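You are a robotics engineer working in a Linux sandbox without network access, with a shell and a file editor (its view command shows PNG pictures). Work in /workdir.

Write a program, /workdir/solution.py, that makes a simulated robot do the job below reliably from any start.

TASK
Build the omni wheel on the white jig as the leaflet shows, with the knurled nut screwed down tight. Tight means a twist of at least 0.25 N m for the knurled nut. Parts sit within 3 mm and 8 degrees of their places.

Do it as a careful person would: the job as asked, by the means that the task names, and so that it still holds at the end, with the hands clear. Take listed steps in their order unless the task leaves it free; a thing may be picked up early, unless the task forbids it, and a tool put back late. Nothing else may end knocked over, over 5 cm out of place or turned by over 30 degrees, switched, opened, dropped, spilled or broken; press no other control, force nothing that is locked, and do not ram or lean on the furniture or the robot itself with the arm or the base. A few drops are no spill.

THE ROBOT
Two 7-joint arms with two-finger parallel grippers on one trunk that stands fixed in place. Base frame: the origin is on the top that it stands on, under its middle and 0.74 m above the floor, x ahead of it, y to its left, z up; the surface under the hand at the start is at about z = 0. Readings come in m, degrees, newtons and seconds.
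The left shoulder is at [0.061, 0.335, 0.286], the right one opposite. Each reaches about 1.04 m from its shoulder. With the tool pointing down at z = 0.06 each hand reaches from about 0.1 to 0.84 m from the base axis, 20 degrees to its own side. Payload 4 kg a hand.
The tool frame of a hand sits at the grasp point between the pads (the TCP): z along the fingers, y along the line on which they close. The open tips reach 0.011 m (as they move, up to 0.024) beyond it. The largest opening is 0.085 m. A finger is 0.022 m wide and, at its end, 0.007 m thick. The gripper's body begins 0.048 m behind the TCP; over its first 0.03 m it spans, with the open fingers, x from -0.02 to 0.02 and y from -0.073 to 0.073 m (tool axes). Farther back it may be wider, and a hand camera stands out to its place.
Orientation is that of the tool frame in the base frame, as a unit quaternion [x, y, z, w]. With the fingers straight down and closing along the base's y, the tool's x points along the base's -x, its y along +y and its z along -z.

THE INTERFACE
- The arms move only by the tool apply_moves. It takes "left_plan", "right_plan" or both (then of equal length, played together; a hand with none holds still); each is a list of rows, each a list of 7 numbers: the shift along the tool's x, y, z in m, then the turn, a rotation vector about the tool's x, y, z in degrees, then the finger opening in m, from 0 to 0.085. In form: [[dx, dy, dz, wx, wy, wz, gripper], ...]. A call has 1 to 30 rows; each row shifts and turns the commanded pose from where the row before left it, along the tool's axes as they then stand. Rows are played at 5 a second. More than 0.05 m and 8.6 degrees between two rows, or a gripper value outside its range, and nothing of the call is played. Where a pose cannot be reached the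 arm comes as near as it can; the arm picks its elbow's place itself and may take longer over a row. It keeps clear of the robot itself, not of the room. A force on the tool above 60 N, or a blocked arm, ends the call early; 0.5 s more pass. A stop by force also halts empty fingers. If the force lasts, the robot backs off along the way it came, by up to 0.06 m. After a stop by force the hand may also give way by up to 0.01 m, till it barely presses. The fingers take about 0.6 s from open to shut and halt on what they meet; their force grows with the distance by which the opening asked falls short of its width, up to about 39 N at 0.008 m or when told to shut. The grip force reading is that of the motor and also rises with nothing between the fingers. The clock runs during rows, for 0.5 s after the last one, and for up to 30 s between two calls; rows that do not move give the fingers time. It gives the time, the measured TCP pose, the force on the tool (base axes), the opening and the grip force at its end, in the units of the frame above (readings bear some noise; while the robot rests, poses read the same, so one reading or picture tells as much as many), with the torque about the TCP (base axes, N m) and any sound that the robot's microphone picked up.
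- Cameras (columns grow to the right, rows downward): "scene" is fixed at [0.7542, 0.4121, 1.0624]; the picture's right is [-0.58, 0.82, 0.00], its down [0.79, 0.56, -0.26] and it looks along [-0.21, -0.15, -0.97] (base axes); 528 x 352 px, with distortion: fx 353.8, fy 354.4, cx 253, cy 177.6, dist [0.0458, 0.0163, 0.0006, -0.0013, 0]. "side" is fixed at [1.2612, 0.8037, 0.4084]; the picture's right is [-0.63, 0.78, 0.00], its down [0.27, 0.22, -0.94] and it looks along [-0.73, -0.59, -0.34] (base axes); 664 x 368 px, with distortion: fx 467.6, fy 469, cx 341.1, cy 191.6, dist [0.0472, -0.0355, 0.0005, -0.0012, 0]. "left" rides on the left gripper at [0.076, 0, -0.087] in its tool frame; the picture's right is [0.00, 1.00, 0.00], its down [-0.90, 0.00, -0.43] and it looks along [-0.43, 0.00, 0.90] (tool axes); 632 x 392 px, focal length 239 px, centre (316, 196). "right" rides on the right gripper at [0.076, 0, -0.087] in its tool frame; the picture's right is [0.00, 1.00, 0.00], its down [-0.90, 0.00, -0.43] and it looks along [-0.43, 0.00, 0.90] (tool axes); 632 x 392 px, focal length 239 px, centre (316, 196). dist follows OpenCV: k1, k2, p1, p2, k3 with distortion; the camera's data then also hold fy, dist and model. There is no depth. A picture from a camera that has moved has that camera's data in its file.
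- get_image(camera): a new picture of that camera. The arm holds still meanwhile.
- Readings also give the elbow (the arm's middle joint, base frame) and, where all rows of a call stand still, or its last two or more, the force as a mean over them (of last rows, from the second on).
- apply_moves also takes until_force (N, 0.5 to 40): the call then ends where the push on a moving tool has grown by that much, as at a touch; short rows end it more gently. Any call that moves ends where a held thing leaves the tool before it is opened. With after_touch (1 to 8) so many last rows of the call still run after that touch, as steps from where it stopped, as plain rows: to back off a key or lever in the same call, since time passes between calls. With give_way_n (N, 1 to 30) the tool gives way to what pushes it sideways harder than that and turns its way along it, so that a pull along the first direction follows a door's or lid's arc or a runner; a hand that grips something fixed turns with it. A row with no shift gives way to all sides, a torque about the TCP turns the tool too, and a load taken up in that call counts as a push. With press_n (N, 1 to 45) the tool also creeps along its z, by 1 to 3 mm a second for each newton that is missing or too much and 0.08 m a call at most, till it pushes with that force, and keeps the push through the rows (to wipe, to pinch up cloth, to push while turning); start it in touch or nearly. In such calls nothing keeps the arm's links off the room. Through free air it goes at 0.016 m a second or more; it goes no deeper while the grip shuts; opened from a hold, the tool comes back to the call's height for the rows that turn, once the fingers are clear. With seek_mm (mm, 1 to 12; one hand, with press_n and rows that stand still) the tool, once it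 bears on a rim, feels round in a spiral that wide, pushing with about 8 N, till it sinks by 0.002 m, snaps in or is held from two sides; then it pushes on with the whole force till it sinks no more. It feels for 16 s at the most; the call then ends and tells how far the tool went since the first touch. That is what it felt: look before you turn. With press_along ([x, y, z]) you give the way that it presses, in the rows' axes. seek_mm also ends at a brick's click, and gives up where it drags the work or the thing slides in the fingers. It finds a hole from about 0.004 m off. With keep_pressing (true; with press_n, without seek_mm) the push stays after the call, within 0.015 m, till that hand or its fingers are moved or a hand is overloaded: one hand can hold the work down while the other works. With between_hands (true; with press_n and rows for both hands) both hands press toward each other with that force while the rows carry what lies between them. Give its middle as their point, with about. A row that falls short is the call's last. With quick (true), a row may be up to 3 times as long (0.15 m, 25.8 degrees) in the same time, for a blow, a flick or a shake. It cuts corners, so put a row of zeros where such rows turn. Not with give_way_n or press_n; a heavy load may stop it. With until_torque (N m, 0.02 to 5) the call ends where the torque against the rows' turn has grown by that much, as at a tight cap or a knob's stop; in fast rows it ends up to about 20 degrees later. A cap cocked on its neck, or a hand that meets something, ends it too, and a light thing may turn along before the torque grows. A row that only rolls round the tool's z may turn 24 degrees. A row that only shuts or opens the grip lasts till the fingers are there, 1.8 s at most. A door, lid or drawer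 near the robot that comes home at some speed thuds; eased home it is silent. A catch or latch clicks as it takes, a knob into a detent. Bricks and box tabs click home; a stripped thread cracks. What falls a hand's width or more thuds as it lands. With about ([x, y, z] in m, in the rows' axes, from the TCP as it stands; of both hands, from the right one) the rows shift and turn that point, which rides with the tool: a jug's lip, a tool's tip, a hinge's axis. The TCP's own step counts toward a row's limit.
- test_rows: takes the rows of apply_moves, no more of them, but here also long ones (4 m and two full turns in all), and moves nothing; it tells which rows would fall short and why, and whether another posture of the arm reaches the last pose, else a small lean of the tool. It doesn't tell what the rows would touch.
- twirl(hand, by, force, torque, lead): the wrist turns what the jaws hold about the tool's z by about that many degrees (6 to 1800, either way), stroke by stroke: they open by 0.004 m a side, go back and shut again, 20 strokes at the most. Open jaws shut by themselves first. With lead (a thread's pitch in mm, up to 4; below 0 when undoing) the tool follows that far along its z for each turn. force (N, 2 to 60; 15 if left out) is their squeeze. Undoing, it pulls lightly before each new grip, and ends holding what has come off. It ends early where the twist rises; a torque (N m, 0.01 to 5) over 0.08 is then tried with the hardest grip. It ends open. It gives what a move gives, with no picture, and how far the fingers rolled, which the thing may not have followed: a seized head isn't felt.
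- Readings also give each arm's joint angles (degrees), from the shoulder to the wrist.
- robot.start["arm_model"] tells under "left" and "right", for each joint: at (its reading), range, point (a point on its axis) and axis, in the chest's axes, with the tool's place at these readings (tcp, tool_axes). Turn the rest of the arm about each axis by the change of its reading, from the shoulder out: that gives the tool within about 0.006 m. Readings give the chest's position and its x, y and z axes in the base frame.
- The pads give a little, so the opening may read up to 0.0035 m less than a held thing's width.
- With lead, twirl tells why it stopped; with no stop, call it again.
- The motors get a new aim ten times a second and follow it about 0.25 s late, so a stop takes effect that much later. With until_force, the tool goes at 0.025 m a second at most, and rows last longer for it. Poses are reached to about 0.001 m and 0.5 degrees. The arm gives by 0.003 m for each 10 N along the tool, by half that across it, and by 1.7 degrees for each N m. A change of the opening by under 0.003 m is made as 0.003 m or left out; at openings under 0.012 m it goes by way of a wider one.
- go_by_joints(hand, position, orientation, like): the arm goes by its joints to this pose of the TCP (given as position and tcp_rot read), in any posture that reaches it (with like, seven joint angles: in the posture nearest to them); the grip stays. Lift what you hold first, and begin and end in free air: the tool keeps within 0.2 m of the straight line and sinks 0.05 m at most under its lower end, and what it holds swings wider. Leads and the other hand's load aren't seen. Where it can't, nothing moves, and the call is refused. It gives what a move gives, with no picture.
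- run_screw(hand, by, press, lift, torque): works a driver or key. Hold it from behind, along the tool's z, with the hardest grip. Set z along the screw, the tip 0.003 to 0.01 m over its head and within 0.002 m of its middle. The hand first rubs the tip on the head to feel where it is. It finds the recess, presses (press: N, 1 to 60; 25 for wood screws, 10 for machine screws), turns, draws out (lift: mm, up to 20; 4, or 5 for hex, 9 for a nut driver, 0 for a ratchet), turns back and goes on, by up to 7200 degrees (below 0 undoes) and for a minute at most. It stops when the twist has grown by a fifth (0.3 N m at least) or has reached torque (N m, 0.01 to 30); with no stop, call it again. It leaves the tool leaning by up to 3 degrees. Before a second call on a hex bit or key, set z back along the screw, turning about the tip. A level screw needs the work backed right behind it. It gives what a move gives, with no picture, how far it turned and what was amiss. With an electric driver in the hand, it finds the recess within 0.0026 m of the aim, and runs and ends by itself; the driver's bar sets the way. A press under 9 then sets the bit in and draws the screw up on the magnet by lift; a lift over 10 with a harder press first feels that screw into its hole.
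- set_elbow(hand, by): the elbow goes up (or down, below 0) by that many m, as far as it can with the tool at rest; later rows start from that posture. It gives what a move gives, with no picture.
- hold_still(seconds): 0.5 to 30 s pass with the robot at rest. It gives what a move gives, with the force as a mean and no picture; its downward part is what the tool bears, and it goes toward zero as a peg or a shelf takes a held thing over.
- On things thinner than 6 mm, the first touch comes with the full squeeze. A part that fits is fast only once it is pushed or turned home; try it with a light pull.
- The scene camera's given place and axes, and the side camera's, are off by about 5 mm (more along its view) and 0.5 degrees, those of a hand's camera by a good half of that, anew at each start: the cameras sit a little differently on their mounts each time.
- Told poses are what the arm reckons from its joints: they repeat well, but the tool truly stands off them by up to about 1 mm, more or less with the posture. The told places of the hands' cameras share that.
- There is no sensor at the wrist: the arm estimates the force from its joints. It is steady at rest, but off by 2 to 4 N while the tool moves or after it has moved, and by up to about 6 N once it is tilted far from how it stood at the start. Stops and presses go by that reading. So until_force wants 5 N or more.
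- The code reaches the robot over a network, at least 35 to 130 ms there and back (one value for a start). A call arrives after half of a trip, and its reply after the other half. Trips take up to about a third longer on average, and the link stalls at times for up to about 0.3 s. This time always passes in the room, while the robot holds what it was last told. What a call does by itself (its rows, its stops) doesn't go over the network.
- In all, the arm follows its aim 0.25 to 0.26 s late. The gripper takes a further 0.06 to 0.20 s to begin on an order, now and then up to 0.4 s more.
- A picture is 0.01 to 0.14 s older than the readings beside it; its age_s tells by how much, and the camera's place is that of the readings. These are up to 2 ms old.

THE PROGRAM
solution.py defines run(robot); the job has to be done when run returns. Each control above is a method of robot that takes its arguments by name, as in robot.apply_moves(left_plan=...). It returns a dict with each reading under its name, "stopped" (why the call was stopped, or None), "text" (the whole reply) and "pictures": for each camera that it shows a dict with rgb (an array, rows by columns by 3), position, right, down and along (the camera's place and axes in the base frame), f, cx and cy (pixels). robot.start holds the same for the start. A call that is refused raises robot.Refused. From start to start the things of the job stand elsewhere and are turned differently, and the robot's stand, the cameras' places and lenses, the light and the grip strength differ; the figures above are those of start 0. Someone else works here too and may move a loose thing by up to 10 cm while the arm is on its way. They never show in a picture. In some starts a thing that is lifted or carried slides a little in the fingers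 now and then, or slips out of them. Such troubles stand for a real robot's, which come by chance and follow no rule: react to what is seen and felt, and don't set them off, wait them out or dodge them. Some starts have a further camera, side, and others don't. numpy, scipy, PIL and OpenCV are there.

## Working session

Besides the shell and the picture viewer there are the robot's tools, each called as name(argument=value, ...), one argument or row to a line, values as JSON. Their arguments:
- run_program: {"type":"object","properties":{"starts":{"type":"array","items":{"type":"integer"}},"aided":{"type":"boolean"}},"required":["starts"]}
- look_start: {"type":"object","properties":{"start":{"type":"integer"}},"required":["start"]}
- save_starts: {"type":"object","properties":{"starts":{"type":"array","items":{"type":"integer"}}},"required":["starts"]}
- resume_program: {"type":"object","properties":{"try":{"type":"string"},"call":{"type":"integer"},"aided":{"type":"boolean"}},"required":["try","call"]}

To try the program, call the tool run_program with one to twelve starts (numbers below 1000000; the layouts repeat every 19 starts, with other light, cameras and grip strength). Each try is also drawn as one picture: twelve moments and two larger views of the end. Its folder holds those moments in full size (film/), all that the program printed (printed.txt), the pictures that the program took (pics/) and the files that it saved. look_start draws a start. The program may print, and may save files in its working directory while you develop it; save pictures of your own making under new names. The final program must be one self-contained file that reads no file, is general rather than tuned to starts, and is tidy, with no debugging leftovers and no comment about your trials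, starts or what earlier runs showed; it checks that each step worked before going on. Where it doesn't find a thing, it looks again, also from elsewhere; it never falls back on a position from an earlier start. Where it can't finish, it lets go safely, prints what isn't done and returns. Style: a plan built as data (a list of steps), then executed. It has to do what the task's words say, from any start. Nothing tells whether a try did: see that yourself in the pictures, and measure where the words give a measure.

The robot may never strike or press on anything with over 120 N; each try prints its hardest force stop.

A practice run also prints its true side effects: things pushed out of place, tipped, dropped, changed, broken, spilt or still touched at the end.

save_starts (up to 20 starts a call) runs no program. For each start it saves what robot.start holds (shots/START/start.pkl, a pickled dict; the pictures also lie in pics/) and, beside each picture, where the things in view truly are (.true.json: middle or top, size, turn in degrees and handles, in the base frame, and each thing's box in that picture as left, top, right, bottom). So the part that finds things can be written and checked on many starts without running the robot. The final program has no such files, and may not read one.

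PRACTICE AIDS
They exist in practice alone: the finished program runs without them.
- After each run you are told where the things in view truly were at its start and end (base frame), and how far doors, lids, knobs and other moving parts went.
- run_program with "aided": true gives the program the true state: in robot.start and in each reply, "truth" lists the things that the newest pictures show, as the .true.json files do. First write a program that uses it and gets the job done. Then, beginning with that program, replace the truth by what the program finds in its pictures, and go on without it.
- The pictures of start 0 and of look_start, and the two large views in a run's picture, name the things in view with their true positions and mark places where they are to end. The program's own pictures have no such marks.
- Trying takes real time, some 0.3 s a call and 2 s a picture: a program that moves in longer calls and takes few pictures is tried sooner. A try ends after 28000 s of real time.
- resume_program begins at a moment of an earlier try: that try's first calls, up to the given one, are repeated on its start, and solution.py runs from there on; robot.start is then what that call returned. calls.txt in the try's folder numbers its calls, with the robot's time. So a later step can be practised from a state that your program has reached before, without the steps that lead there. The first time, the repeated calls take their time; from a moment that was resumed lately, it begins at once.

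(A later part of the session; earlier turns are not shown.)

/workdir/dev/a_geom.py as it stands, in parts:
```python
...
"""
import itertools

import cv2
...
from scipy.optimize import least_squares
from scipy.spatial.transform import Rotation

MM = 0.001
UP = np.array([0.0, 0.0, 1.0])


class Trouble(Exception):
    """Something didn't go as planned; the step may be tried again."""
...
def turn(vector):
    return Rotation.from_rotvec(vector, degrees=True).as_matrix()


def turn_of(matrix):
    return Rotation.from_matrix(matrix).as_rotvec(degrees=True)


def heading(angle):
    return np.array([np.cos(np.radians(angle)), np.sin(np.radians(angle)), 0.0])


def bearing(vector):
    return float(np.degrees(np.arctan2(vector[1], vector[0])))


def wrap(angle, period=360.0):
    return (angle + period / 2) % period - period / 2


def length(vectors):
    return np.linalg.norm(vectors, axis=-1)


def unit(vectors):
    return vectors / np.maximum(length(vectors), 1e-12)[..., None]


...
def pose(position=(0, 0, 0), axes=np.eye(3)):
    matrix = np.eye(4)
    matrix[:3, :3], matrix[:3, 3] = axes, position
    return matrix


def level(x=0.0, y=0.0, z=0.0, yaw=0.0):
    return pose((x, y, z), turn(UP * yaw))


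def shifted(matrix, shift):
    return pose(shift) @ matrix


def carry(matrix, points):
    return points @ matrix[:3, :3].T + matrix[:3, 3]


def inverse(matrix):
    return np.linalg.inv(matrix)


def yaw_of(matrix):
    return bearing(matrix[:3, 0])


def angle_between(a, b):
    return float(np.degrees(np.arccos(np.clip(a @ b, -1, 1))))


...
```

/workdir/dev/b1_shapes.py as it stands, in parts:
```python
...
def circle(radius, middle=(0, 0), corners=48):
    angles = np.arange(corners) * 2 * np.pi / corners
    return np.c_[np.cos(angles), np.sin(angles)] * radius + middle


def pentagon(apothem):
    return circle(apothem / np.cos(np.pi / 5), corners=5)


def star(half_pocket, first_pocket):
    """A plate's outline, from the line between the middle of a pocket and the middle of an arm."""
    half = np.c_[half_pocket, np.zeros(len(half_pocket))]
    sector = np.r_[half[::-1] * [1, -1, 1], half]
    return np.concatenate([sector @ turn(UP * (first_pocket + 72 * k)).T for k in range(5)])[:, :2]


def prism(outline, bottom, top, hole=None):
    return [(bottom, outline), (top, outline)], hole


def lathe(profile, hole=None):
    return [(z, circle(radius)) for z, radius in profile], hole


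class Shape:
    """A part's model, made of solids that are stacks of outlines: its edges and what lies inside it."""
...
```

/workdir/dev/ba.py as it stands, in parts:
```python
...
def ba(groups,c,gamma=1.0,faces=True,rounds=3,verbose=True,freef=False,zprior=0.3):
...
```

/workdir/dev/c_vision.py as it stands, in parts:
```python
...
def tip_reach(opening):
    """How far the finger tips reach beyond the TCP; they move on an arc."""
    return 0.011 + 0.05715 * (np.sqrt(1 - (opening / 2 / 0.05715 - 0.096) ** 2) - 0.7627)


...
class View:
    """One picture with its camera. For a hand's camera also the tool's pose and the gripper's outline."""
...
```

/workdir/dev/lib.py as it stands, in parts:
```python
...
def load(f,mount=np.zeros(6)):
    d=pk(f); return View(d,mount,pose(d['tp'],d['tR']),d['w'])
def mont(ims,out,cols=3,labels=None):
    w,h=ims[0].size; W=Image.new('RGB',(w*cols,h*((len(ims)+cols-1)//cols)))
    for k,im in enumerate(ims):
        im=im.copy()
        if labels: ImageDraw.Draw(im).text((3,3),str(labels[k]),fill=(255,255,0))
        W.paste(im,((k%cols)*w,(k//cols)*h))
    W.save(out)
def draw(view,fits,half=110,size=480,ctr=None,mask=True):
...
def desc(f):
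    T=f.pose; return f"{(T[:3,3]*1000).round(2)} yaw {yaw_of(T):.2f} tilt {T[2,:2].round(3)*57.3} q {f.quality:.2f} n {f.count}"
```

View /workdir/t0.png

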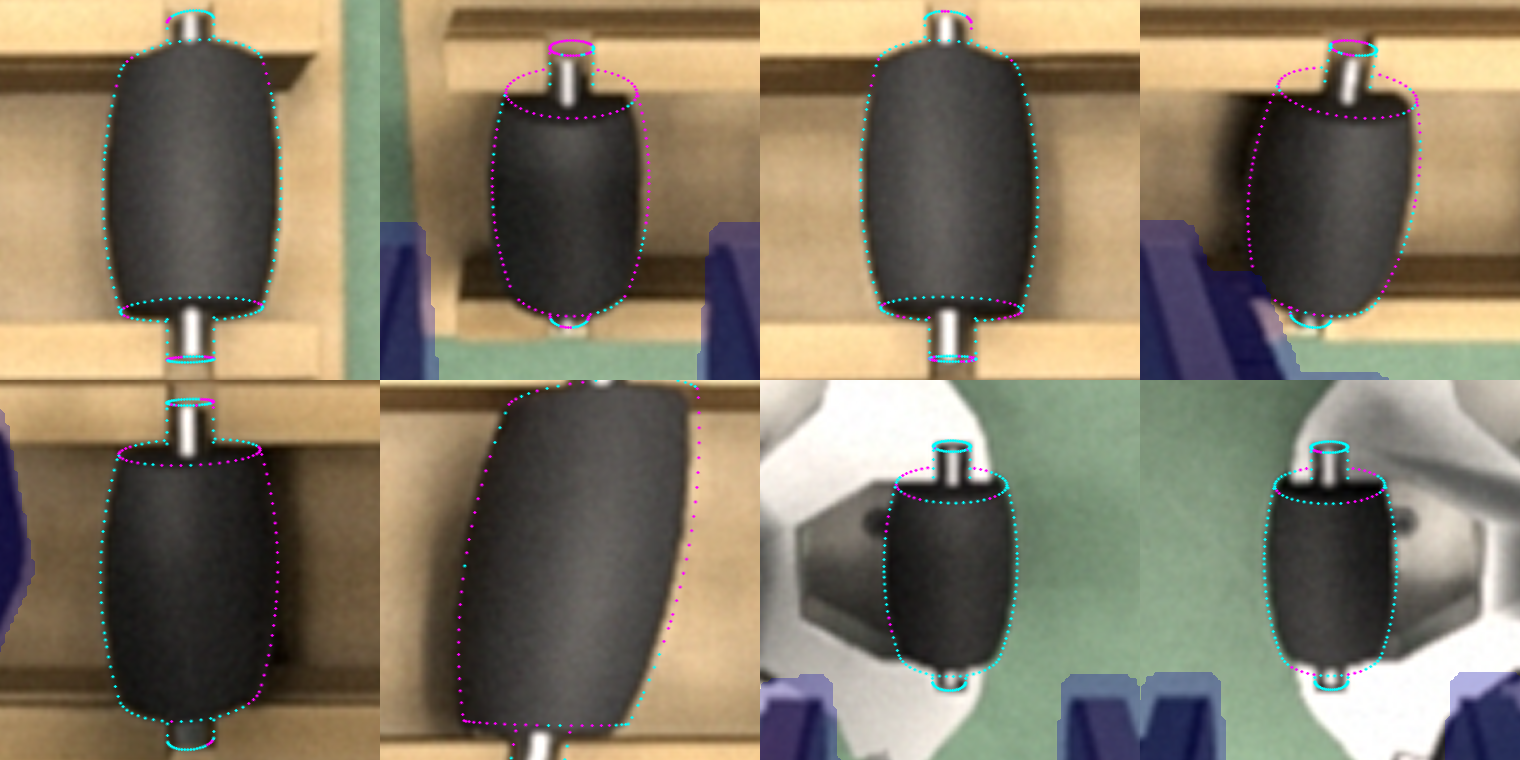

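```bash
cd /workdir; cat > dev/b2_parts.py <<'E'
POCKET = [(22.4, 8.7), (36.4, 17.55), (55.85, 17.55), (55.0, 24.05), (52.9, 28.15)]
SEATED_POCKET = POCKET[:2] + [(46.65, 17.55), (46.65, 24.05), (52.6, 24.05), (52.6, 17.55)] + POCKET[2:]
BARREL = [(z, 11.9 - 2.5 * (z / 16.4) ** 2) for z in np.linspace(-16.4, 16.4, 13)]
SCREWS = [prism(circle(3.2, 35.4 * heading(72 * k)[:2], 12), 5.2, 6.1) for k in range(5)]

SHAPES = {
    "jig": Shape([lathe([(0, 45.2), (5.2, 45.2)]), lathe([(5.2, 21.9), (20, 21.9)]), prism(pentagon(7.2), 20, 29)]
                 + SCREWS),
    "hub": Shape([prism(star(SEATED_POCKET, 0), 0, 11.1), prism(pentagon(12.4), 11.1, 42),
                  lathe([(42, 5.8), (61.2, 5.8), (62.2, 5)])]),
    "middle": Shape([prism(star(POCKET, 0), 0, 10, pentagon(13.3)),
                     prism(star(SEATED_POCKET, 36), 10, 25, pentagon(13.3))]),
    "cover": Shape([prism(star(POCKET, 36), 0, 8, pentagon(13.3))]),
    "washer": Shape([lathe([(0, 20.5), (7.6, 20.5)], circle(6.5, corners=24))]),
    "nut": Shape([lathe([(4.5, 18.3), (14, 18.3)], circle(6.3, corners=24))]),
    "roller": Shape([lathe(BARREL), lathe([(-23.3, 2.5), (23.3, 2.5)])], axes=turn([90, 0, 0])),
}


E
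cat > dev/t7.py <<'E'
import sys; sys.path.insert(0,'dev')
from lib import *
c=np.load('dev/c6b.npy'); R5='runs/005_start6/'; ims=[]
J=level(0.50566,0.20191,0,180)
v=load(R5+'hub_above.pkl',c); f=Fit([v],SHAPES['hub'],level(0.49,0.318,0,-151),[3,3,.5,.2,.2,4]); print('above',desc(f))
g=load(R5+'hub_grip.pkl',c); inh=inverse(g.tool)@f.pose; print('inh',(inh[:3,3]*1000).round(2))
for n in ('grip','held','over','down'):
    v=load(R5+f'hub_{n}.pkl',c); f=Fit([v],SHAPES['hub'],v.tool@inh,[1.5,1,1.5,1,2,2],v.tool[:3,:3]); T=inverse(v.tool)@f.pose
    print(n,desc(f),'inhand',(T[:3,3]*1000).round(2),turn_of(T[:3,:3]@inh[:3,:3].T).round(2)); fs=[f]
    if n in('over','down'):
        j=Fit([v],SHAPES['jig'],J,[1,1,.5,.1,.1,.5],others=[(SHAPES['hub'],f.pose)]); print('  jig',desc(j)); fs.append(j)
    if n!='grip': ims.append(draw(v,fs,half=150))
H=f.pose
for n in ('hub_done','r0_over','r0_down','r0_done','r1_over','r1_down','r1_done'):
    v=load(R5+n+'.pkl',c); f=Fit([v],SHAPES['hub'],level(0.50566,0.20191,0.02,yaw_of(H)),[1,1,.5,.3,.3,3],others=[(SHAPES['jig'],J)]); print(n,desc(f)); fs=[f]
    if n[0]=='r':
        if 'done' in n:
            k=min(range(5),key=lambda k:length((f.pose@level(yaw=72*k)@level(0.04965,0,0.0083))[:2,3]-v.tool[:2,3])); S=f.pose@level(yaw=72*k)@level(0.04965,0,0.0083)
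            r=Fit([v],SHAPES['roller'],S,[2,2,1,3,.01,3],S[:3,:3],others=[(SHAPES['hub'],f.pose)]); print('   seated',desc(r),(carry(inverse(S),r.pose[:3,3])*1000).round(2))
        else:
            inh=pose((0,0,tip_reach(0.0232)-0.006),turn([0,0,90]))
            r=Fit([v],SHAPES['roller'],v.tool@inh,[1,.5,1,.01,2,1],v.tool[:3,:3]); T=inverse(v.tool)@r.pose
            print('   held',desc(r),'inhand',((T[:3,3]-inh[:3,3])*1000).round(2),turn_of(T[:3,:3]@inh[:3,:3].T).round(2))
        fs.append(r)
    if n in('hub_done','r0_over','r1_over','r1_down','r1_done'): ims.append(draw(v,fs[::-1],half=110))
mont(ims,'t0.png',4)
E
python3 dev/t7.py
```

```text
above [490.07 318.24   0.15] yaw -150.91 tilt [ 0.1146 -0.0573] q 0.64 n 1082
inh [-0.02 -0.99 39.76]
grip [490.07 318.78  -0.65] yaw -151.01 tilt [ 0.2292 -0.1719] q 0.56 n 764 inhand [ 0.08 -1.52 40.55] [ 0.05 -0.14  0.1 ]
held [489.47 318.47  59.39] yaw -150.96 tilt [ 0.2292 -0.1146] q 0.55 n 768 inhand [-0.17 -1.33 40.31] [ 0.13 -0.11  0.05]
over [505.67 202.02  34.86] yaw 179.52 tilt [0.4584 0.4011] q 0.58 n 766 inhand [ 0.02 -1.53 40.53] [-0.07 -0.14  0.14]
  jig [505.85 201.97   0.1 ] yaw 179.96 tilt [-0.  0.] q 0.64 n 207
down [505.89 201.74  19.68] yaw 179.56 tilt [0.3438 0.0573] q 0.53 n 768 inhand [ 0.14 -1.51 40.61] [ 0.16 -0.09  0.21]
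  jig [505.99 201.87   0.34] yaw 179.74 tilt [0. 0.] q 0.57 n 176
hub_done [505.9  201.85  20.27] yaw 179.62 tilt [ 0.1719 -0.0573] q 0.59 n 1079
r0_over [505.04 201.55  19.67] yaw 179.67 tilt [ 0.0573 -0.    ] q 0.47 n 816
   held [456.23 202.81  49.8 ] yaw -179.84 tilt [-0.0573 -1.6044] q 0.55 n 136 inhand [-0.29 -0.31  0.26] [-0.    1.34 -0.08]
r0_down [505.44 201.4   19.27] yaw 179.85 tilt [ 0.1146 -0.0573] q 0.48 n 706
   held [456.35 203.13  27.34] yaw 179.92 tilt [-0.1719 -1.0314] q 0.39 n 135 inhand [-0.78 -0.2   0.03] [0.   0.89 0.16]
r0_done [505.16 201.62  19.8 ] yaw 179.81 tilt [ 0. -0.] q 0.58 n 1039
   seated [455.99 201.38  27.95] yaw 179.83 tilt [0.     1.8909] q 0.64 n 130 [-0.48  0.4  -0.17]
r1_over [505.71 202.83  19.9 ] yaw 179.92 tilt [-0.      0.0573] q 0.51 n 800
   held [490.06 248.55  48.93] yaw -72.54 tilt [ 0.4584 -1.5471] q 0.54 n 135 inhand [-0.66  0.21  0.64] [0.   1.59 0.37]
r1_down [505.49 202.67  19.33] yaw 179.45 tilt [0.     0.0573] q 0.53 n 704
   held [489.5  249.53  27.62] yaw -70.66 tilt [ 0.2865 -0.5157] q 0.43 n 136 inhand [-1.14 -0.13  0.04] [-0.    0.23 -1.62]
r1_done [505.53 202.8   20.17] yaw 179.99 tilt [0.1719 0.1146] q 0.61 n 1038
   seated [490.73 250.04  27.84] yaw 108.30 tilt [-0.0573 -1.0314] q 0.67 n 134 [-0.15 -0.5  -0.59]
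```

View /workdir/t0.png

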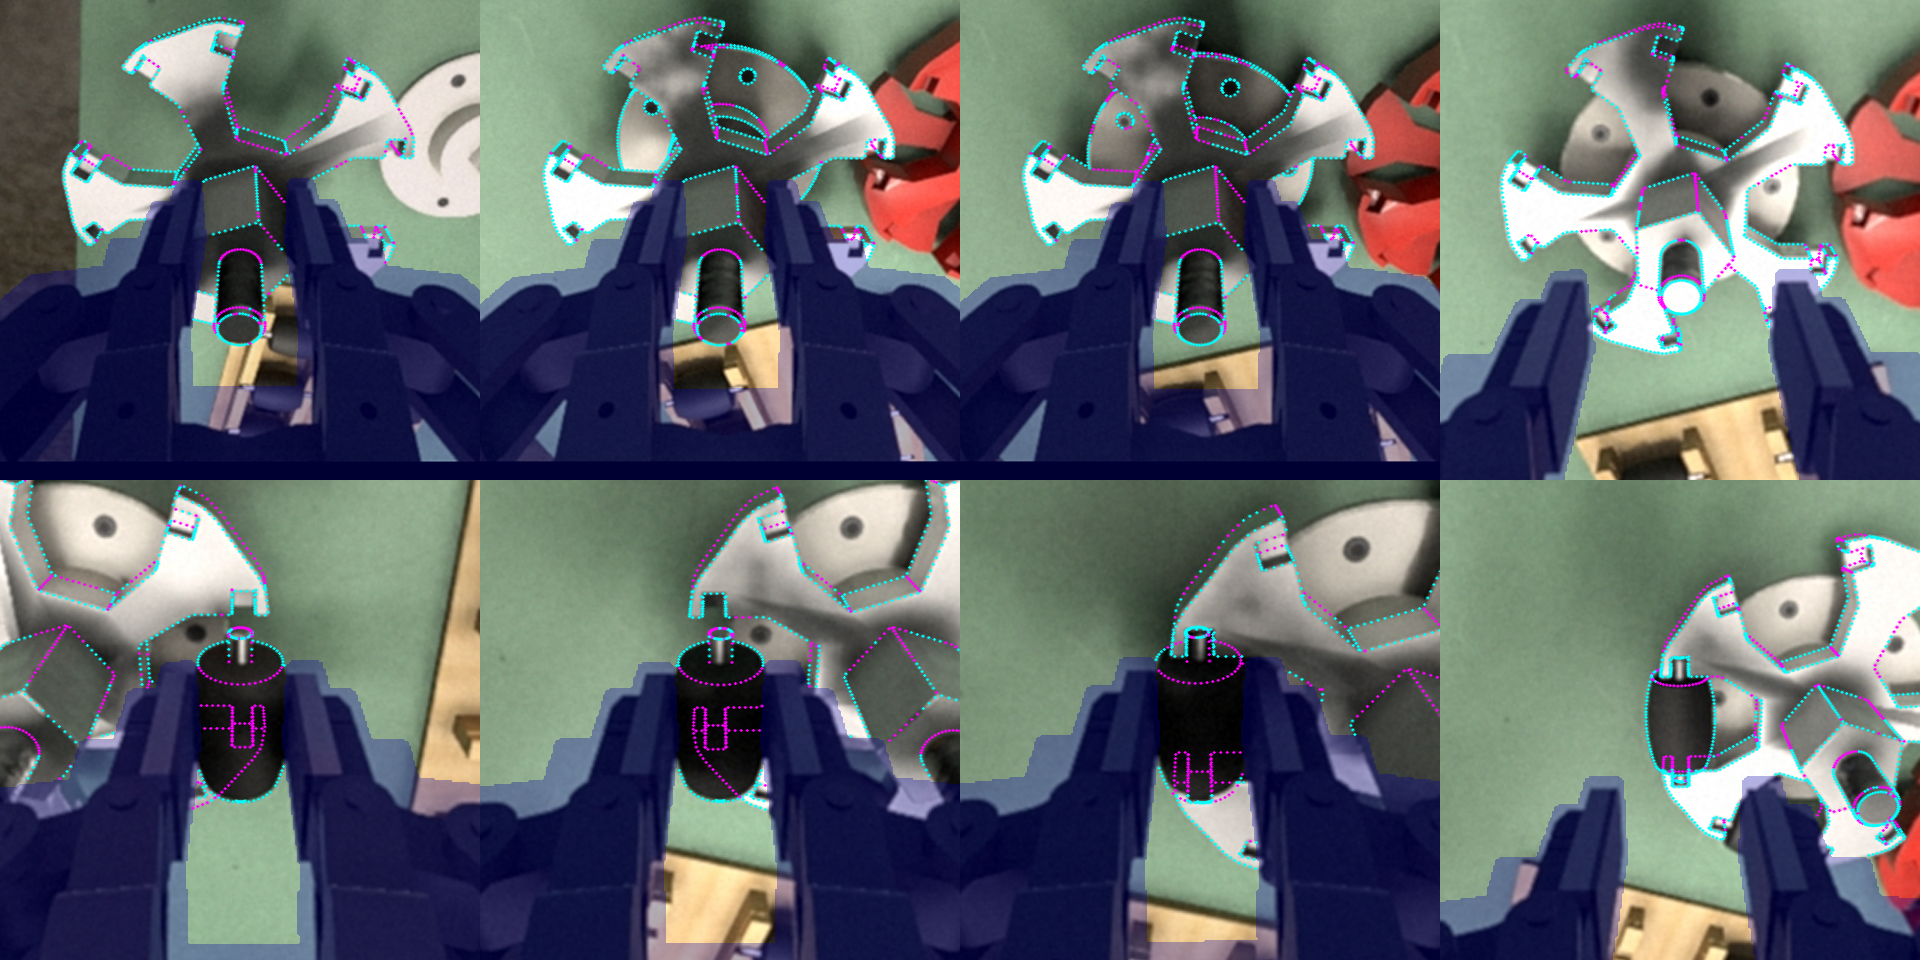

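```bash
cd /workdir; grep -n "truth\|true" runs/005_start6/printed.txt | head -5; ls runs/005_start6 | head -40; python3 - <<'E'
import pickle,json
d=pickle.load(open('/workdir/shots/3/start.pkl','rb'))
print([k for k in d]); print(d['arm_model']['right'] if 'arm_model' in d else '')
for s in range(19):
    import glob
    T={}
    for f in glob.glob(f'/workdir/shots/{s}/pics/*.true.json'):
        for t in json.load(open(f))['things']:
            if t['name']!='wheel roller': T[t['name']]=t
    print(s,' | '.join(f"{k[:6]} {v['centre'][0]:.3f} {v['centre'][1]:.3f}"+(f" y{v['yaw']:.0f}" if k=='leaflet' else '') for k,v in sorted(T.items())), T['hub plate']['foot_top_z'])
E
```

```text
calls.txt
film
film.png
fing0.pkl
fing24.pkl
fing48.pkl
fing85.pkl
hub_above.pkl
hub_done.pkl
hub_down.pkl
hub_grip.pkl
hub_held.pkl
hub_over.pkl
pics
printed.txt
r0_above.pkl
r0_done.pkl
r0_down.pkl
r0_held.pkl
r0_over.pkl
r1_above.pkl
r1_done.pkl
r1_down.pkl
r1_held.pkl
r1_over.pkl
r2_done.pkl
r2_down.pkl
r2_held.pkl
r2_over.pkl
r3_done.pkl
r3_down.pkl
r3_held.pkl
r3_over.pkl
r4_done.pkl
r4_down.pkl
r4_held.pkl
r4_over.pkl
solution.py
['stopped', 'text', 't', 'left_position', 'left_tcp_rot', 'left_force', 'left_wrist_torque', 'left_grip_width', 'left_grip_force', 'left_joint angles', 'left_elbow', 'right_position', 'right_tcp_rot', 'right_force', 'right_wrist_torque', 'right_grip_width', 'right_grip_force', 'right_joint angles', 'right_elbow', 'chest position', 'chest axes', 'pictures', 'arm_model']
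{'at': [26.67, 17.54, 60.51, 94.73, -15.65, 76.79, -143.75], 'range': [[-175.0, 175.0], [-126.0, 126.0], [-175.0, 175.0], [2.0, 145.0], [-175.0, 175.0], [-117.0, 117.0], [-175.0, 175.0]], 'point': [[0.06, -0.33, -0.1283], [0.0624, -0.3348, 0.0], [0.1219, -0.312, 0.2006], [0.1819, -0.2784, 0.3996], [0.3489, -0.3933, 0.3507], [0.4322, -0.4542, 0.3267], [0.4326, -0.4542, 0.1593]], 'axis': [[0.0, 0.0, 1.0], [-0.4489, 0.8936, 0.0], [-0.2693, -0.1353, -0.9535], [0.5206, 0.8125, -0.2623], [-0.7853, 0.5763, 0.2264], [0.5917, 0.8061, 0.0006], [-0.0021, 0.0008, 1.0]], 'slides': [False, False, False, False, False, False, False], 'tcp': [0.4329, -0.4543, 0.0172], 'tool_axes': [[-1.0, 0.0005, -0.0021], [0.0005, 1.0, -0.0008], [0.0021, -0.0008, -1.0]]}
0 cover  0.936 0.301 | hub pl 0.530 0.317 | knurle 0.729 0.335 | leafle 0.448 -0.153 y-177 | middle 0.750 0.193 | thrust 0.801 0.033 [0.0, 0.063]
1 cover  0.862 0.319 | hub pl 0.683 0.291 | knurle 0.912 0.090 | leafle 0.617 -0.158 y-167 | middle 0.653 0.121 | thrust 0.789 0.140 [0.0, 0.063]
2 cover  0.964 0.194 | hub pl 0.646 0.263 | knurle 0.904 0.069 | leafle 0.478 -0.182 y-172 | middle 0.521 0.053 | thrust 0.757 0.035 [0.0, 0.063]
3 cover  0.252 -0.309 | hub pl 0.237 -0.143 | knurle 0.077 -0.169 | leafle 0.514 0.158 y-1 | middle 0.488 -0.077 | thrust 0.461 -0.293 [0.0, 0.063]
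4 cover  0.915 0.222 | hub pl 0.503 0.341 | knurle 0.649 0.298 | leafle 0.547 -0.131 y-170 | middle 0.725 0.113 | thrust 0.576 0.137 [0.0, 0.063]
5 cover  0.783 0.320 | hub pl 0.635 0.216 | knurle 0.979 0.093 | leafle 0.549 -0.173 y175 | middle 0.841 0.153 | thrust 0.538 0.072 [0.0, 0.063]
6 cover  0.720 0.247 | hub pl 0.491 0.319 | knurle 0.954 0.076 | leafle 0.557 -0.176 y-178 | middle 0.471 0.088 | thrust 0.872 0.147 [0.0, 0.063]
7 cover  0.006 -0.162 | hub pl 0.413 -0.312 | knurle 0.160 -0.074 | leafle 0.463 0.094 y-2 | middle 0.416 -0.117 | thrust 0.215 -0.333 [0.0, 0.063]
8 cover  0.913 0.211 | hub pl 0.666 0.258 | knurle 0.721 0.081 | leafle 0.580 -0.179 y-168 | middle 0.538 0.073 | thrust 0.818 0.070 [0.0, 0.063]
9 cover  0.881 0.071 | hub pl 0.552 0.298 | knurle 0.975 0.208 | leafle 0.525 -0.152 y-171 | middle 0.554 0.104 | thrust 0.715 0.081 [0.0, 0.063]
10 cover  0.952 0.303 | hub pl 0.648 0.272 | knurle 0.852 0.168 | leafle 0.441 -0.175 y173 | middle 0.530 0.048 | thrust 0.807 0.000 [0.0, 0.063]
11 cover  0.850 0.252 | hub pl 0.625 0.295 | knurle 0.974 0.335 | leafle 0.472 -0.179 y-176 | middle 0.725 0.096 | thrust 0.979 0.174 [0.0, 0.063]
12 cover  0.878 0.244 | hub pl 0.607 0.298 | knurle 0.764 0.219 | leafle 0.466 -0.166 y172 | middle 0.694 0.077 | thrust 1.000 0.280 [0.0, 0.063]
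13 cover  0.950 0.169 | hub pl 0.559 0.294 | knurle 0.788 -0.059 | leafle 0.494 -0.047 y-173 | middle 0.752 0.318 | thrust 0.542 0.120 [0.0, 0.063]
14 cover  0.788 0.257 | hub pl 0.583 0.274 | knurle 1.010 0.292 | leafle 0.397 -0.102 y165 | middle 0.730 0.038 | thrust 0.951 0.200 [0.0, 0.063]
15 cover  0.753 0.304 | hub pl 0.508 0.320 | knurle 0.443 0.076 | leafle 0.551 -0.147 y-176 | middle 0.762 0.135 | thrust 0.850 0.020 [0.0, 0.063]
16 cover  0.863 0.312 | hub pl 0.539 0.308 | knurle 0.854 0.110 | leafle 0.499 -0.145 y-169 | middle 0.548 0.103 | thrust 0.702 0.255 [0.0, 0.063]
17 cover  0.880 0.328 | hub pl 0.510 0.078 | knurle 0.637 0.199 | leafle 0.478 -0.129 y-177 | middle 0.701 0.094 | thrust 0.798 0.213 [0.0, 0.063]
18 cover  0.805 0.108 | hub pl 0.657 0.302 | knurle 0.964 0.247 | leafle 0.436 -0.158 y-178 | middle 0.527 0.084 | thrust 0.992 0.121 [0.0, 0.063]
```

```bash
cd /workdir; python3 - <<'E'
from PIL import Image
import glob
W=Image.new('RGB',(1995,790))
for r,s in enumerate((3,13)):
    for k,n in enumerate(('scene','side','right')):
        try: W.paste(Image.open(f'shots/{s}/pics/000_{n}.png'),(k*665,r*395))
        except Exception as e: print(e)
W.save('t1.png')
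E
```

```text
(no output)
```

View /workdir/t1.png

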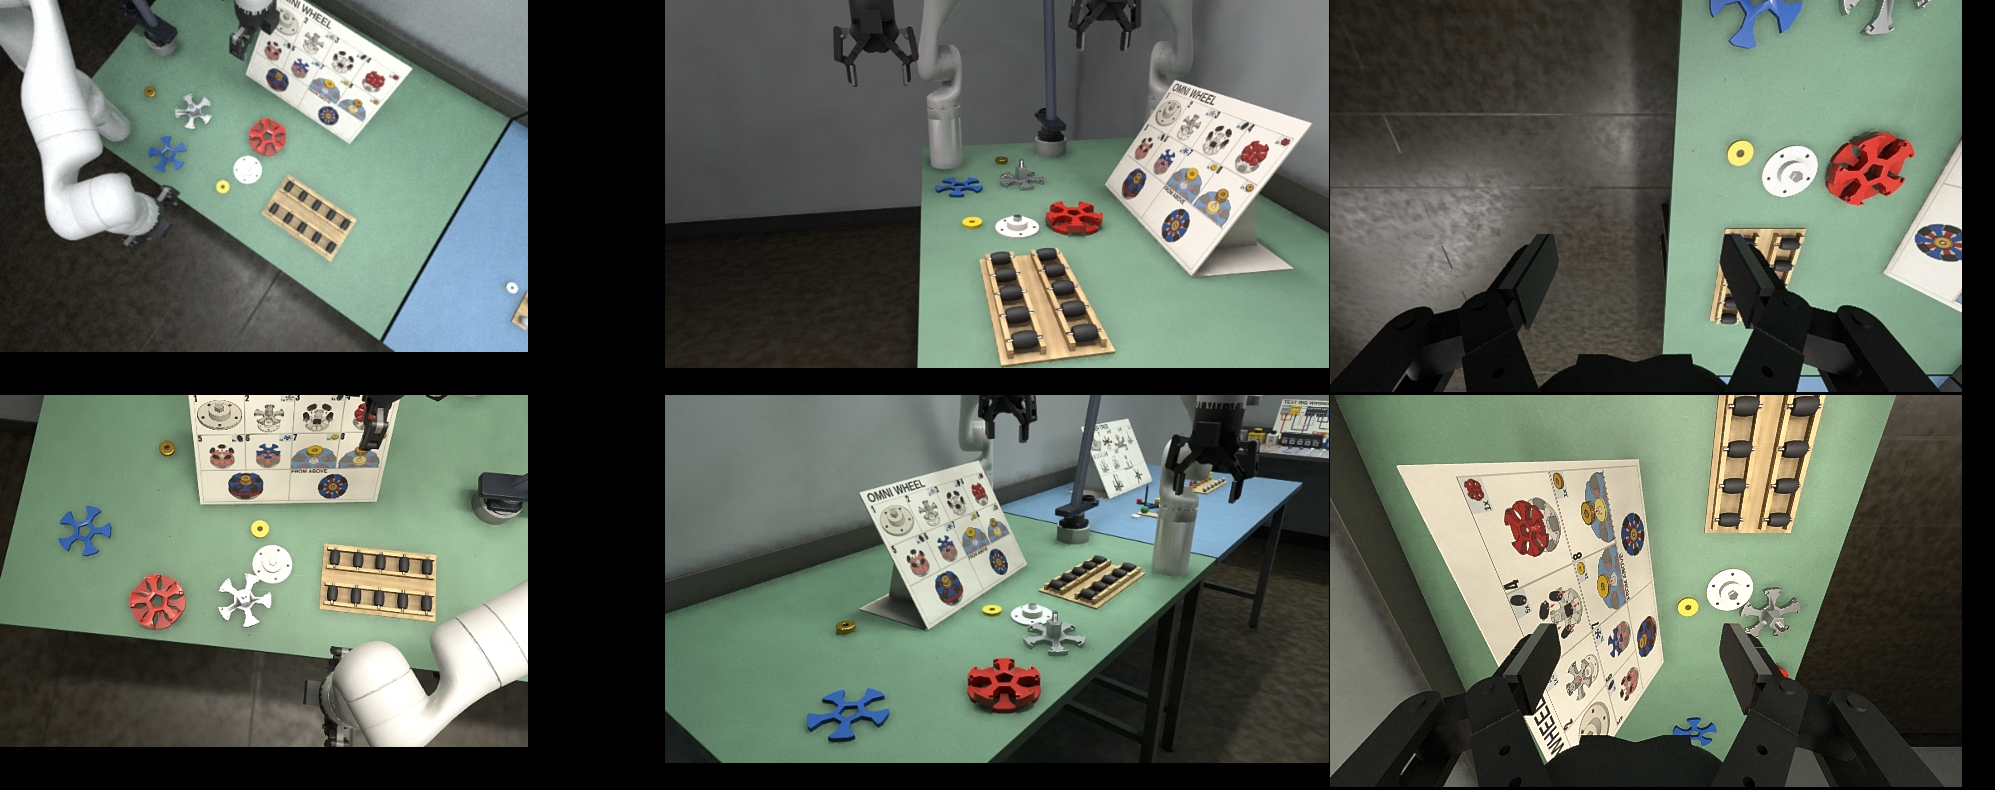

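```bash
cd /workdir
cat > dev/d1_arm.py <<'E'
# ---------------------------------------------------------------- the arm

def tool_axes(yaw, lean=(0, 0)):
    """yaw tells where the tool's x (the camera's side) points, lean which way and how far the fingers lean."""
    return turn([lean[1], -lean[0], 0]) @ turn(UP * yaw) @ np.diag([1.0, -1.0, -1.0])


def backed(tool, distance):
    return shifted(tool, -tool[:3, 2] * distance)


class Arm:
    """One arm: its readings, its reach, and moves to poses of the tool."""
    HAND_LENGTH, NEAREST, FARTHEST, MOST_ROLL = 0.3095, 0.262, 0.718, 155.0

    def __init__(self, robot, hand):
        self.robot, self.hand, self.side = robot, hand, 1 if hand == "left" else -1
        self.shoulder = np.array([0.061, 0.335 * self.side, 0.286])
        self.mount = np.zeros(6)
        self.read(robot.start)
        self.aim, self.opening, self.holding = self.tool, WIDE, None

    def read(self, reply):
        self.tool = pose(reply[self.hand + "_position"], Rotation.from_quat(reply[self.hand + "_tcp_rot"]).as_matrix())
        self.width = reply[self.hand + "_grip_width"]
        self.roll = reply[self.hand + "_joint angles"][6]
        self.reply = reply

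    def look(self):
        picture = self.robot.get_image(camera=self.hand)["pictures"][self.hand]
        return View(picture, self.mount, self.tool, self.width)

    def to_wrist(self, tool):
        return backed(tool, self.HAND_LENGTH)[:3, 3] - self.shoulder

    def reaches(self, tool, spare=0.0):
        to_wrist = self.to_wrist(tool)
        return self.NEAREST + spare <= length(to_wrist) <= self.FARTHEST - spare and length(to_wrist[:2]) > 0.15

    def stance(self, tool, roll=0.0):
        """Position, yaw and lean. The yaw is counted so that the last joint stays in its range, near this roll."""
        lean = unit(tool[:2, 2]) * angle_between(tool[:3, 2], -UP)
        yaw = bearing(turn([-lean[1], lean[0], 0]) @ tool[:3, 0])
        expected = bearing(self.to_wrist(tool)) - self.side * roll
        return np.r_[tool[:3, 3], expected + wrap(yaw - expected), lean]

    def can_stand(self, tool):
        roll = self.stance(tool)[3] - bearing(self.to_wrist(tool))
        return self.reaches(tool) and abs(roll) <= self.MOST_ROLL

    def swing(self, tool):
        """How far the hand has to turn to get to this pose."""
        return abs(self.stance(tool)[3] - self.stance(self.aim, self.roll)[3])

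    def way(self, goals, pace):
        """The poses, one for each row, that lead through these goals with a halt at each."""
        poses, here = [], self.stance(self.aim, self.roll)
        for goal in goals:
            there = self.stance(goal)
            if abs(wrap(there[3] - here[3])) < 8:
                there[3] = here[3] + wrap(there[3] - here[3])
            rows = max(1, int(np.ceil(max(length(there[:3] - here[:3]) / pace, length(there[3:] - here[3:]) / 7.5))))
            poses += [pose(s[:3], tool_axes(s[3], s[4:])) for s in np.linspace(here, there, rows + 1)[1:]] + [goal]
            here = there
        return poses

    def play(self, rows, **options):
        reply = self.robot.apply_moves(**{self.hand + "_plan": [[*map(float, row), self.opening] for row in rows]},
                                       **options)
        self.read(reply)
        if reply["stopped"] or options.keys() - {"until_force"}:
            self.aim = self.tool
        if self.holding and self.width < self.holding - 4 * MM:
            raise Trouble("the part slipped out of the fingers")
        return reply["stopped"]

    def move(self, *goals, pace=0.04, touching=False, **options):
        """Moves through these poses. Unless it may be touching something, the tool has to get there."""
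        poses = [self.aim] + self.way(goals, pace)
        steps = [inverse(a) @ b for a, b in zip(poses, poses[1:])]
        rows = [[*step[:3, 3], *turn_of(step[:3, :3])] for step in steps]
        for first in range(0, len(rows), 30):
            self.aim = poses[min(first + 30, len(rows))]
            stopped = self.play(rows[first:first + 30], **options)
            if stopped:
                raise Trouble(f"a move was stopped: {stopped}")
        if not touching:
            miss = inverse(self.aim) @ self.tool
            missed = length(miss[:3, 3]) > 5 * MM or length(turn_of(miss[:3, :3])) > 3
            share = 1.0 if missed else 0.7
            self.aim = self.aim @ pose(miss[:3, 3] * share, turn(turn_of(miss[:3, :3]) * share))
            if missed:
                raise Trouble("the hand didn't get where it was sent")

    def grip(self, opening):
        self.opening, self.holding = float(np.clip(opening, 0, WIDE)), None
        self.play([np.zeros(6)] * 2)


E
python3 - <<'E'
s=open('/workdir/dev/a_geom.py').read()
s=s.replace("import itertools\n","import functools\nfrom collections import namedtuple\n").replace("from scipy.spatial.transform","from scipy.spatial import ConvexHull\nfrom scipy.spatial.transform").replace("UP = np.array([0.0, 0.0, 1.0])\n","UP = np.array([0.0, 0.0, 1.0])\nWIDE = 0.085\n")
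open('/workdir/dev/a_geom.py','w').write(s)
E
cat runs/005_start6/calls.txt | head -20; tail -30 runs/005_start6/printed.txt | cut -c1-220
```

```text
1 2.5 s apply_moves
2 7.7 s apply_moves
3 9.4 s apply_moves
4 9.5 s get_image
5 11.3 s apply_moves
6 12.0 s apply_moves
7 13.4 s apply_moves
8 13.5 s get_image
9 15.2 s apply_moves
10 16.0 s apply_moves
11 17.4 s apply_moves
12 17.4 s get_image
13 19.4 s apply_moves
14 20.3 s apply_moves
15 21.7 s apply_moves
16 21.7 s get_image
17 24.1 s apply_moves
18 24.9 s apply_moves
19 26.0 s apply_moves
20 27.3 s apply_moves
l [0.5456 0.2309 0.0447] -54 [0. 0.] err [1.9 1.8 1.3] [ 0.51 -0.   -0.1 ] F [1.1, 0.1, 0.7] w 0.0296 t 96.5 q [-24  67 -70  94  67  70  -8]
l [0.5456 0.2309 0.11  ] -54 [0. 0.] err [-0.2 -0.   0.6] [0.41 0.05 0.  ] F [-0.2, -0.6, -1.3] w 0.03 t 97.8 q [-25  61 -74  91  61  76  -5]
   TRUE wheel roller [0.489, 0.249, 0.028] -72.0 90 [0.014, 0.042]
l [0.2081 0.259  0.12  ] -90 [0. 0.] err [22.2 -1.9 -0.4] [-0.08 -0.24 -2.27] F [-0.6, 0.5, -0.7] w 0.036 t 101.1 q [-42  32 -88 145  48  45   3]
   exact [22.  -2.  48.3]
l [0.2081 0.259  0.0362] -90 [0. 0.] err [22.9 -2.2 79.5] [-0.49 -0.49 -2.27] F [-0.8, 0.5, 0.0] w 0.036 t 102.6 q [-40  32 -87 145  49  46   2]
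l [0.2081 0.259  0.0362] -90 [0. 0.] err [23.7 -2.8 79.6] [-0.49 -0.49 -2.27] F [-1.2, 1.0, 0.0] w 0.0 t 104.0 q [-40  32 -87 145  49  46   2]
l [0.2081 0.259  0.12  ] -90 [0. 0.] err [23.1 -2.7 80.5] [-0.41 -0.41 -2.27] F [0.0, -0.9, -0.9] w 0.0 t 105.5 q [ -59   33 -114  134   33   65   13]
   TRUE wheel roller [0.208, 0.259, 0.018] 180.0 90 [0.005, 0.032]
   exact [-0.38  0.03  0.6 ]   exact [ 0.72 -0.37 -0.2 ]
   TRUE wheel roller [0.489, 0.249, 0.028] -72.0 90 [0.014, 0.042]
l [0.5456 0.173  0.0447] 54 [0. 0.] err [ 0.1 -0.3  0.2] [-0.2 -0.1  0.1] F [-1.6, 0.3, 1.2] w 0.0 t 114.3 q [  0  49 -30  92  31  48 -96]
   TRUE wheel roller [0.489, 0.249, 0.028] -72.0 90 [0.014, 0.042]
l [0.5456 0.173  0.0447] 54 [0. 0.] err [ 2.3 -1.5  1.3] [-0.51 -0.    0.1 ] F [1.7, -1.3, 0.8] w 0.0292 t 115.9 q [  0  49 -30  91  31  47 -96]
l [0.5456 0.173  0.11  ] 54 [0. 0.] err [0.5 0.2 0.4] [-0.26 -0.   -0.  ] F [-1.0, -0.6, -0.6] w 0.03 t 117.3 q [ -2  44 -34  89  28  56 -94]
   TRUE wheel roller [0.49, 0.25, 0.028] -72.0 90 [0.014, 0.042]
l [0.1558 0.259  0.12  ] -90 [0. 0.] err [ 66.4 -15.5   0.4] [ -0.16  -0.49 -23.99] F [-0.5, -1.1, 0.3] w 0.036 t 121.1 q [-37  30 -87 145  46  44 -20]
   exact [ 65.2 -16.1  49.1]
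l [0.1558 0.259  0.0362] -90 [0. 0.] err [ 66.2 -16.8  81.2] [ -0.33  -0.49 -23.57] F [-0.6, -0.4, 0.1] w 0.036 t 122.6 q [-36  32 -88 145  48  45 -24]
l [0.1558 0.259  0.0362] -90 [0. 0.] err [ 66.2 -16.7  81.1] [ -0.33  -0.49 -23.57] F [-0.6, -0.3, 0.1] w 0.0 t 124.2 q [-36  32 -88 145  48  45 -24]
l [0.1558 0.259  0.12  ] -90 [0. 0.] err [ 67.3 -16.5  81.3] [ -0.41  -0.41 -23.57] F [0.1, -0.5, -0.2] w 0.0 t 125.8 q [ -55   33 -114  134   33   65  -13]
   TRUE wheel roller [0.208, 0.259, 0.018] 180.0 90 [0.005, 0.032]
   exact [0.03 0.04 0.6 ]   exact [ 0.23 -0.36 -0.3 ]
   TRUE wheel roller [0.443, 0.199, 0.012] -176.0 90 [-0.005, 0.028]
l [0.4905 0.1551 0.0447] -18 [0. 0.] err [ 0.1 -0.3  3.6] [ 0.32 -0.17 -0.17] F [-2.6, -0.8, 8.5] w 0.0 t 133.3 q [-10  55 -54 100  54  55 -49]
   TRUE wheel roller [0.438, 0.193, 0.02] 180.0 69 [-0.004, 0.044]
l [0.4905 0.1551 0.0447] -18 [0. 0.] err [-0.9 -5.6  8.2] [ 0.49  0.15 -0.05] F [-4.9, -6.4, 8.3] w 0.0288 t 135.4 q [ -9  54 -54 100  54  56 -50]
l [0.4905 0.1551 0.11  ] -18 [0. 0.] err [ 0.3 -0.1 -0.1] [ 0.    0.   -0.05] F [-0.6, 0.7, -0.8] w 0.03 t 136.7 q [-12  50 -59  98  48  62 -45]
   TRUE wheel roller [0.424, 0.181, 0.013] -56.0 99 [-0.003, 0.028]
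real 105.78938436508179
```

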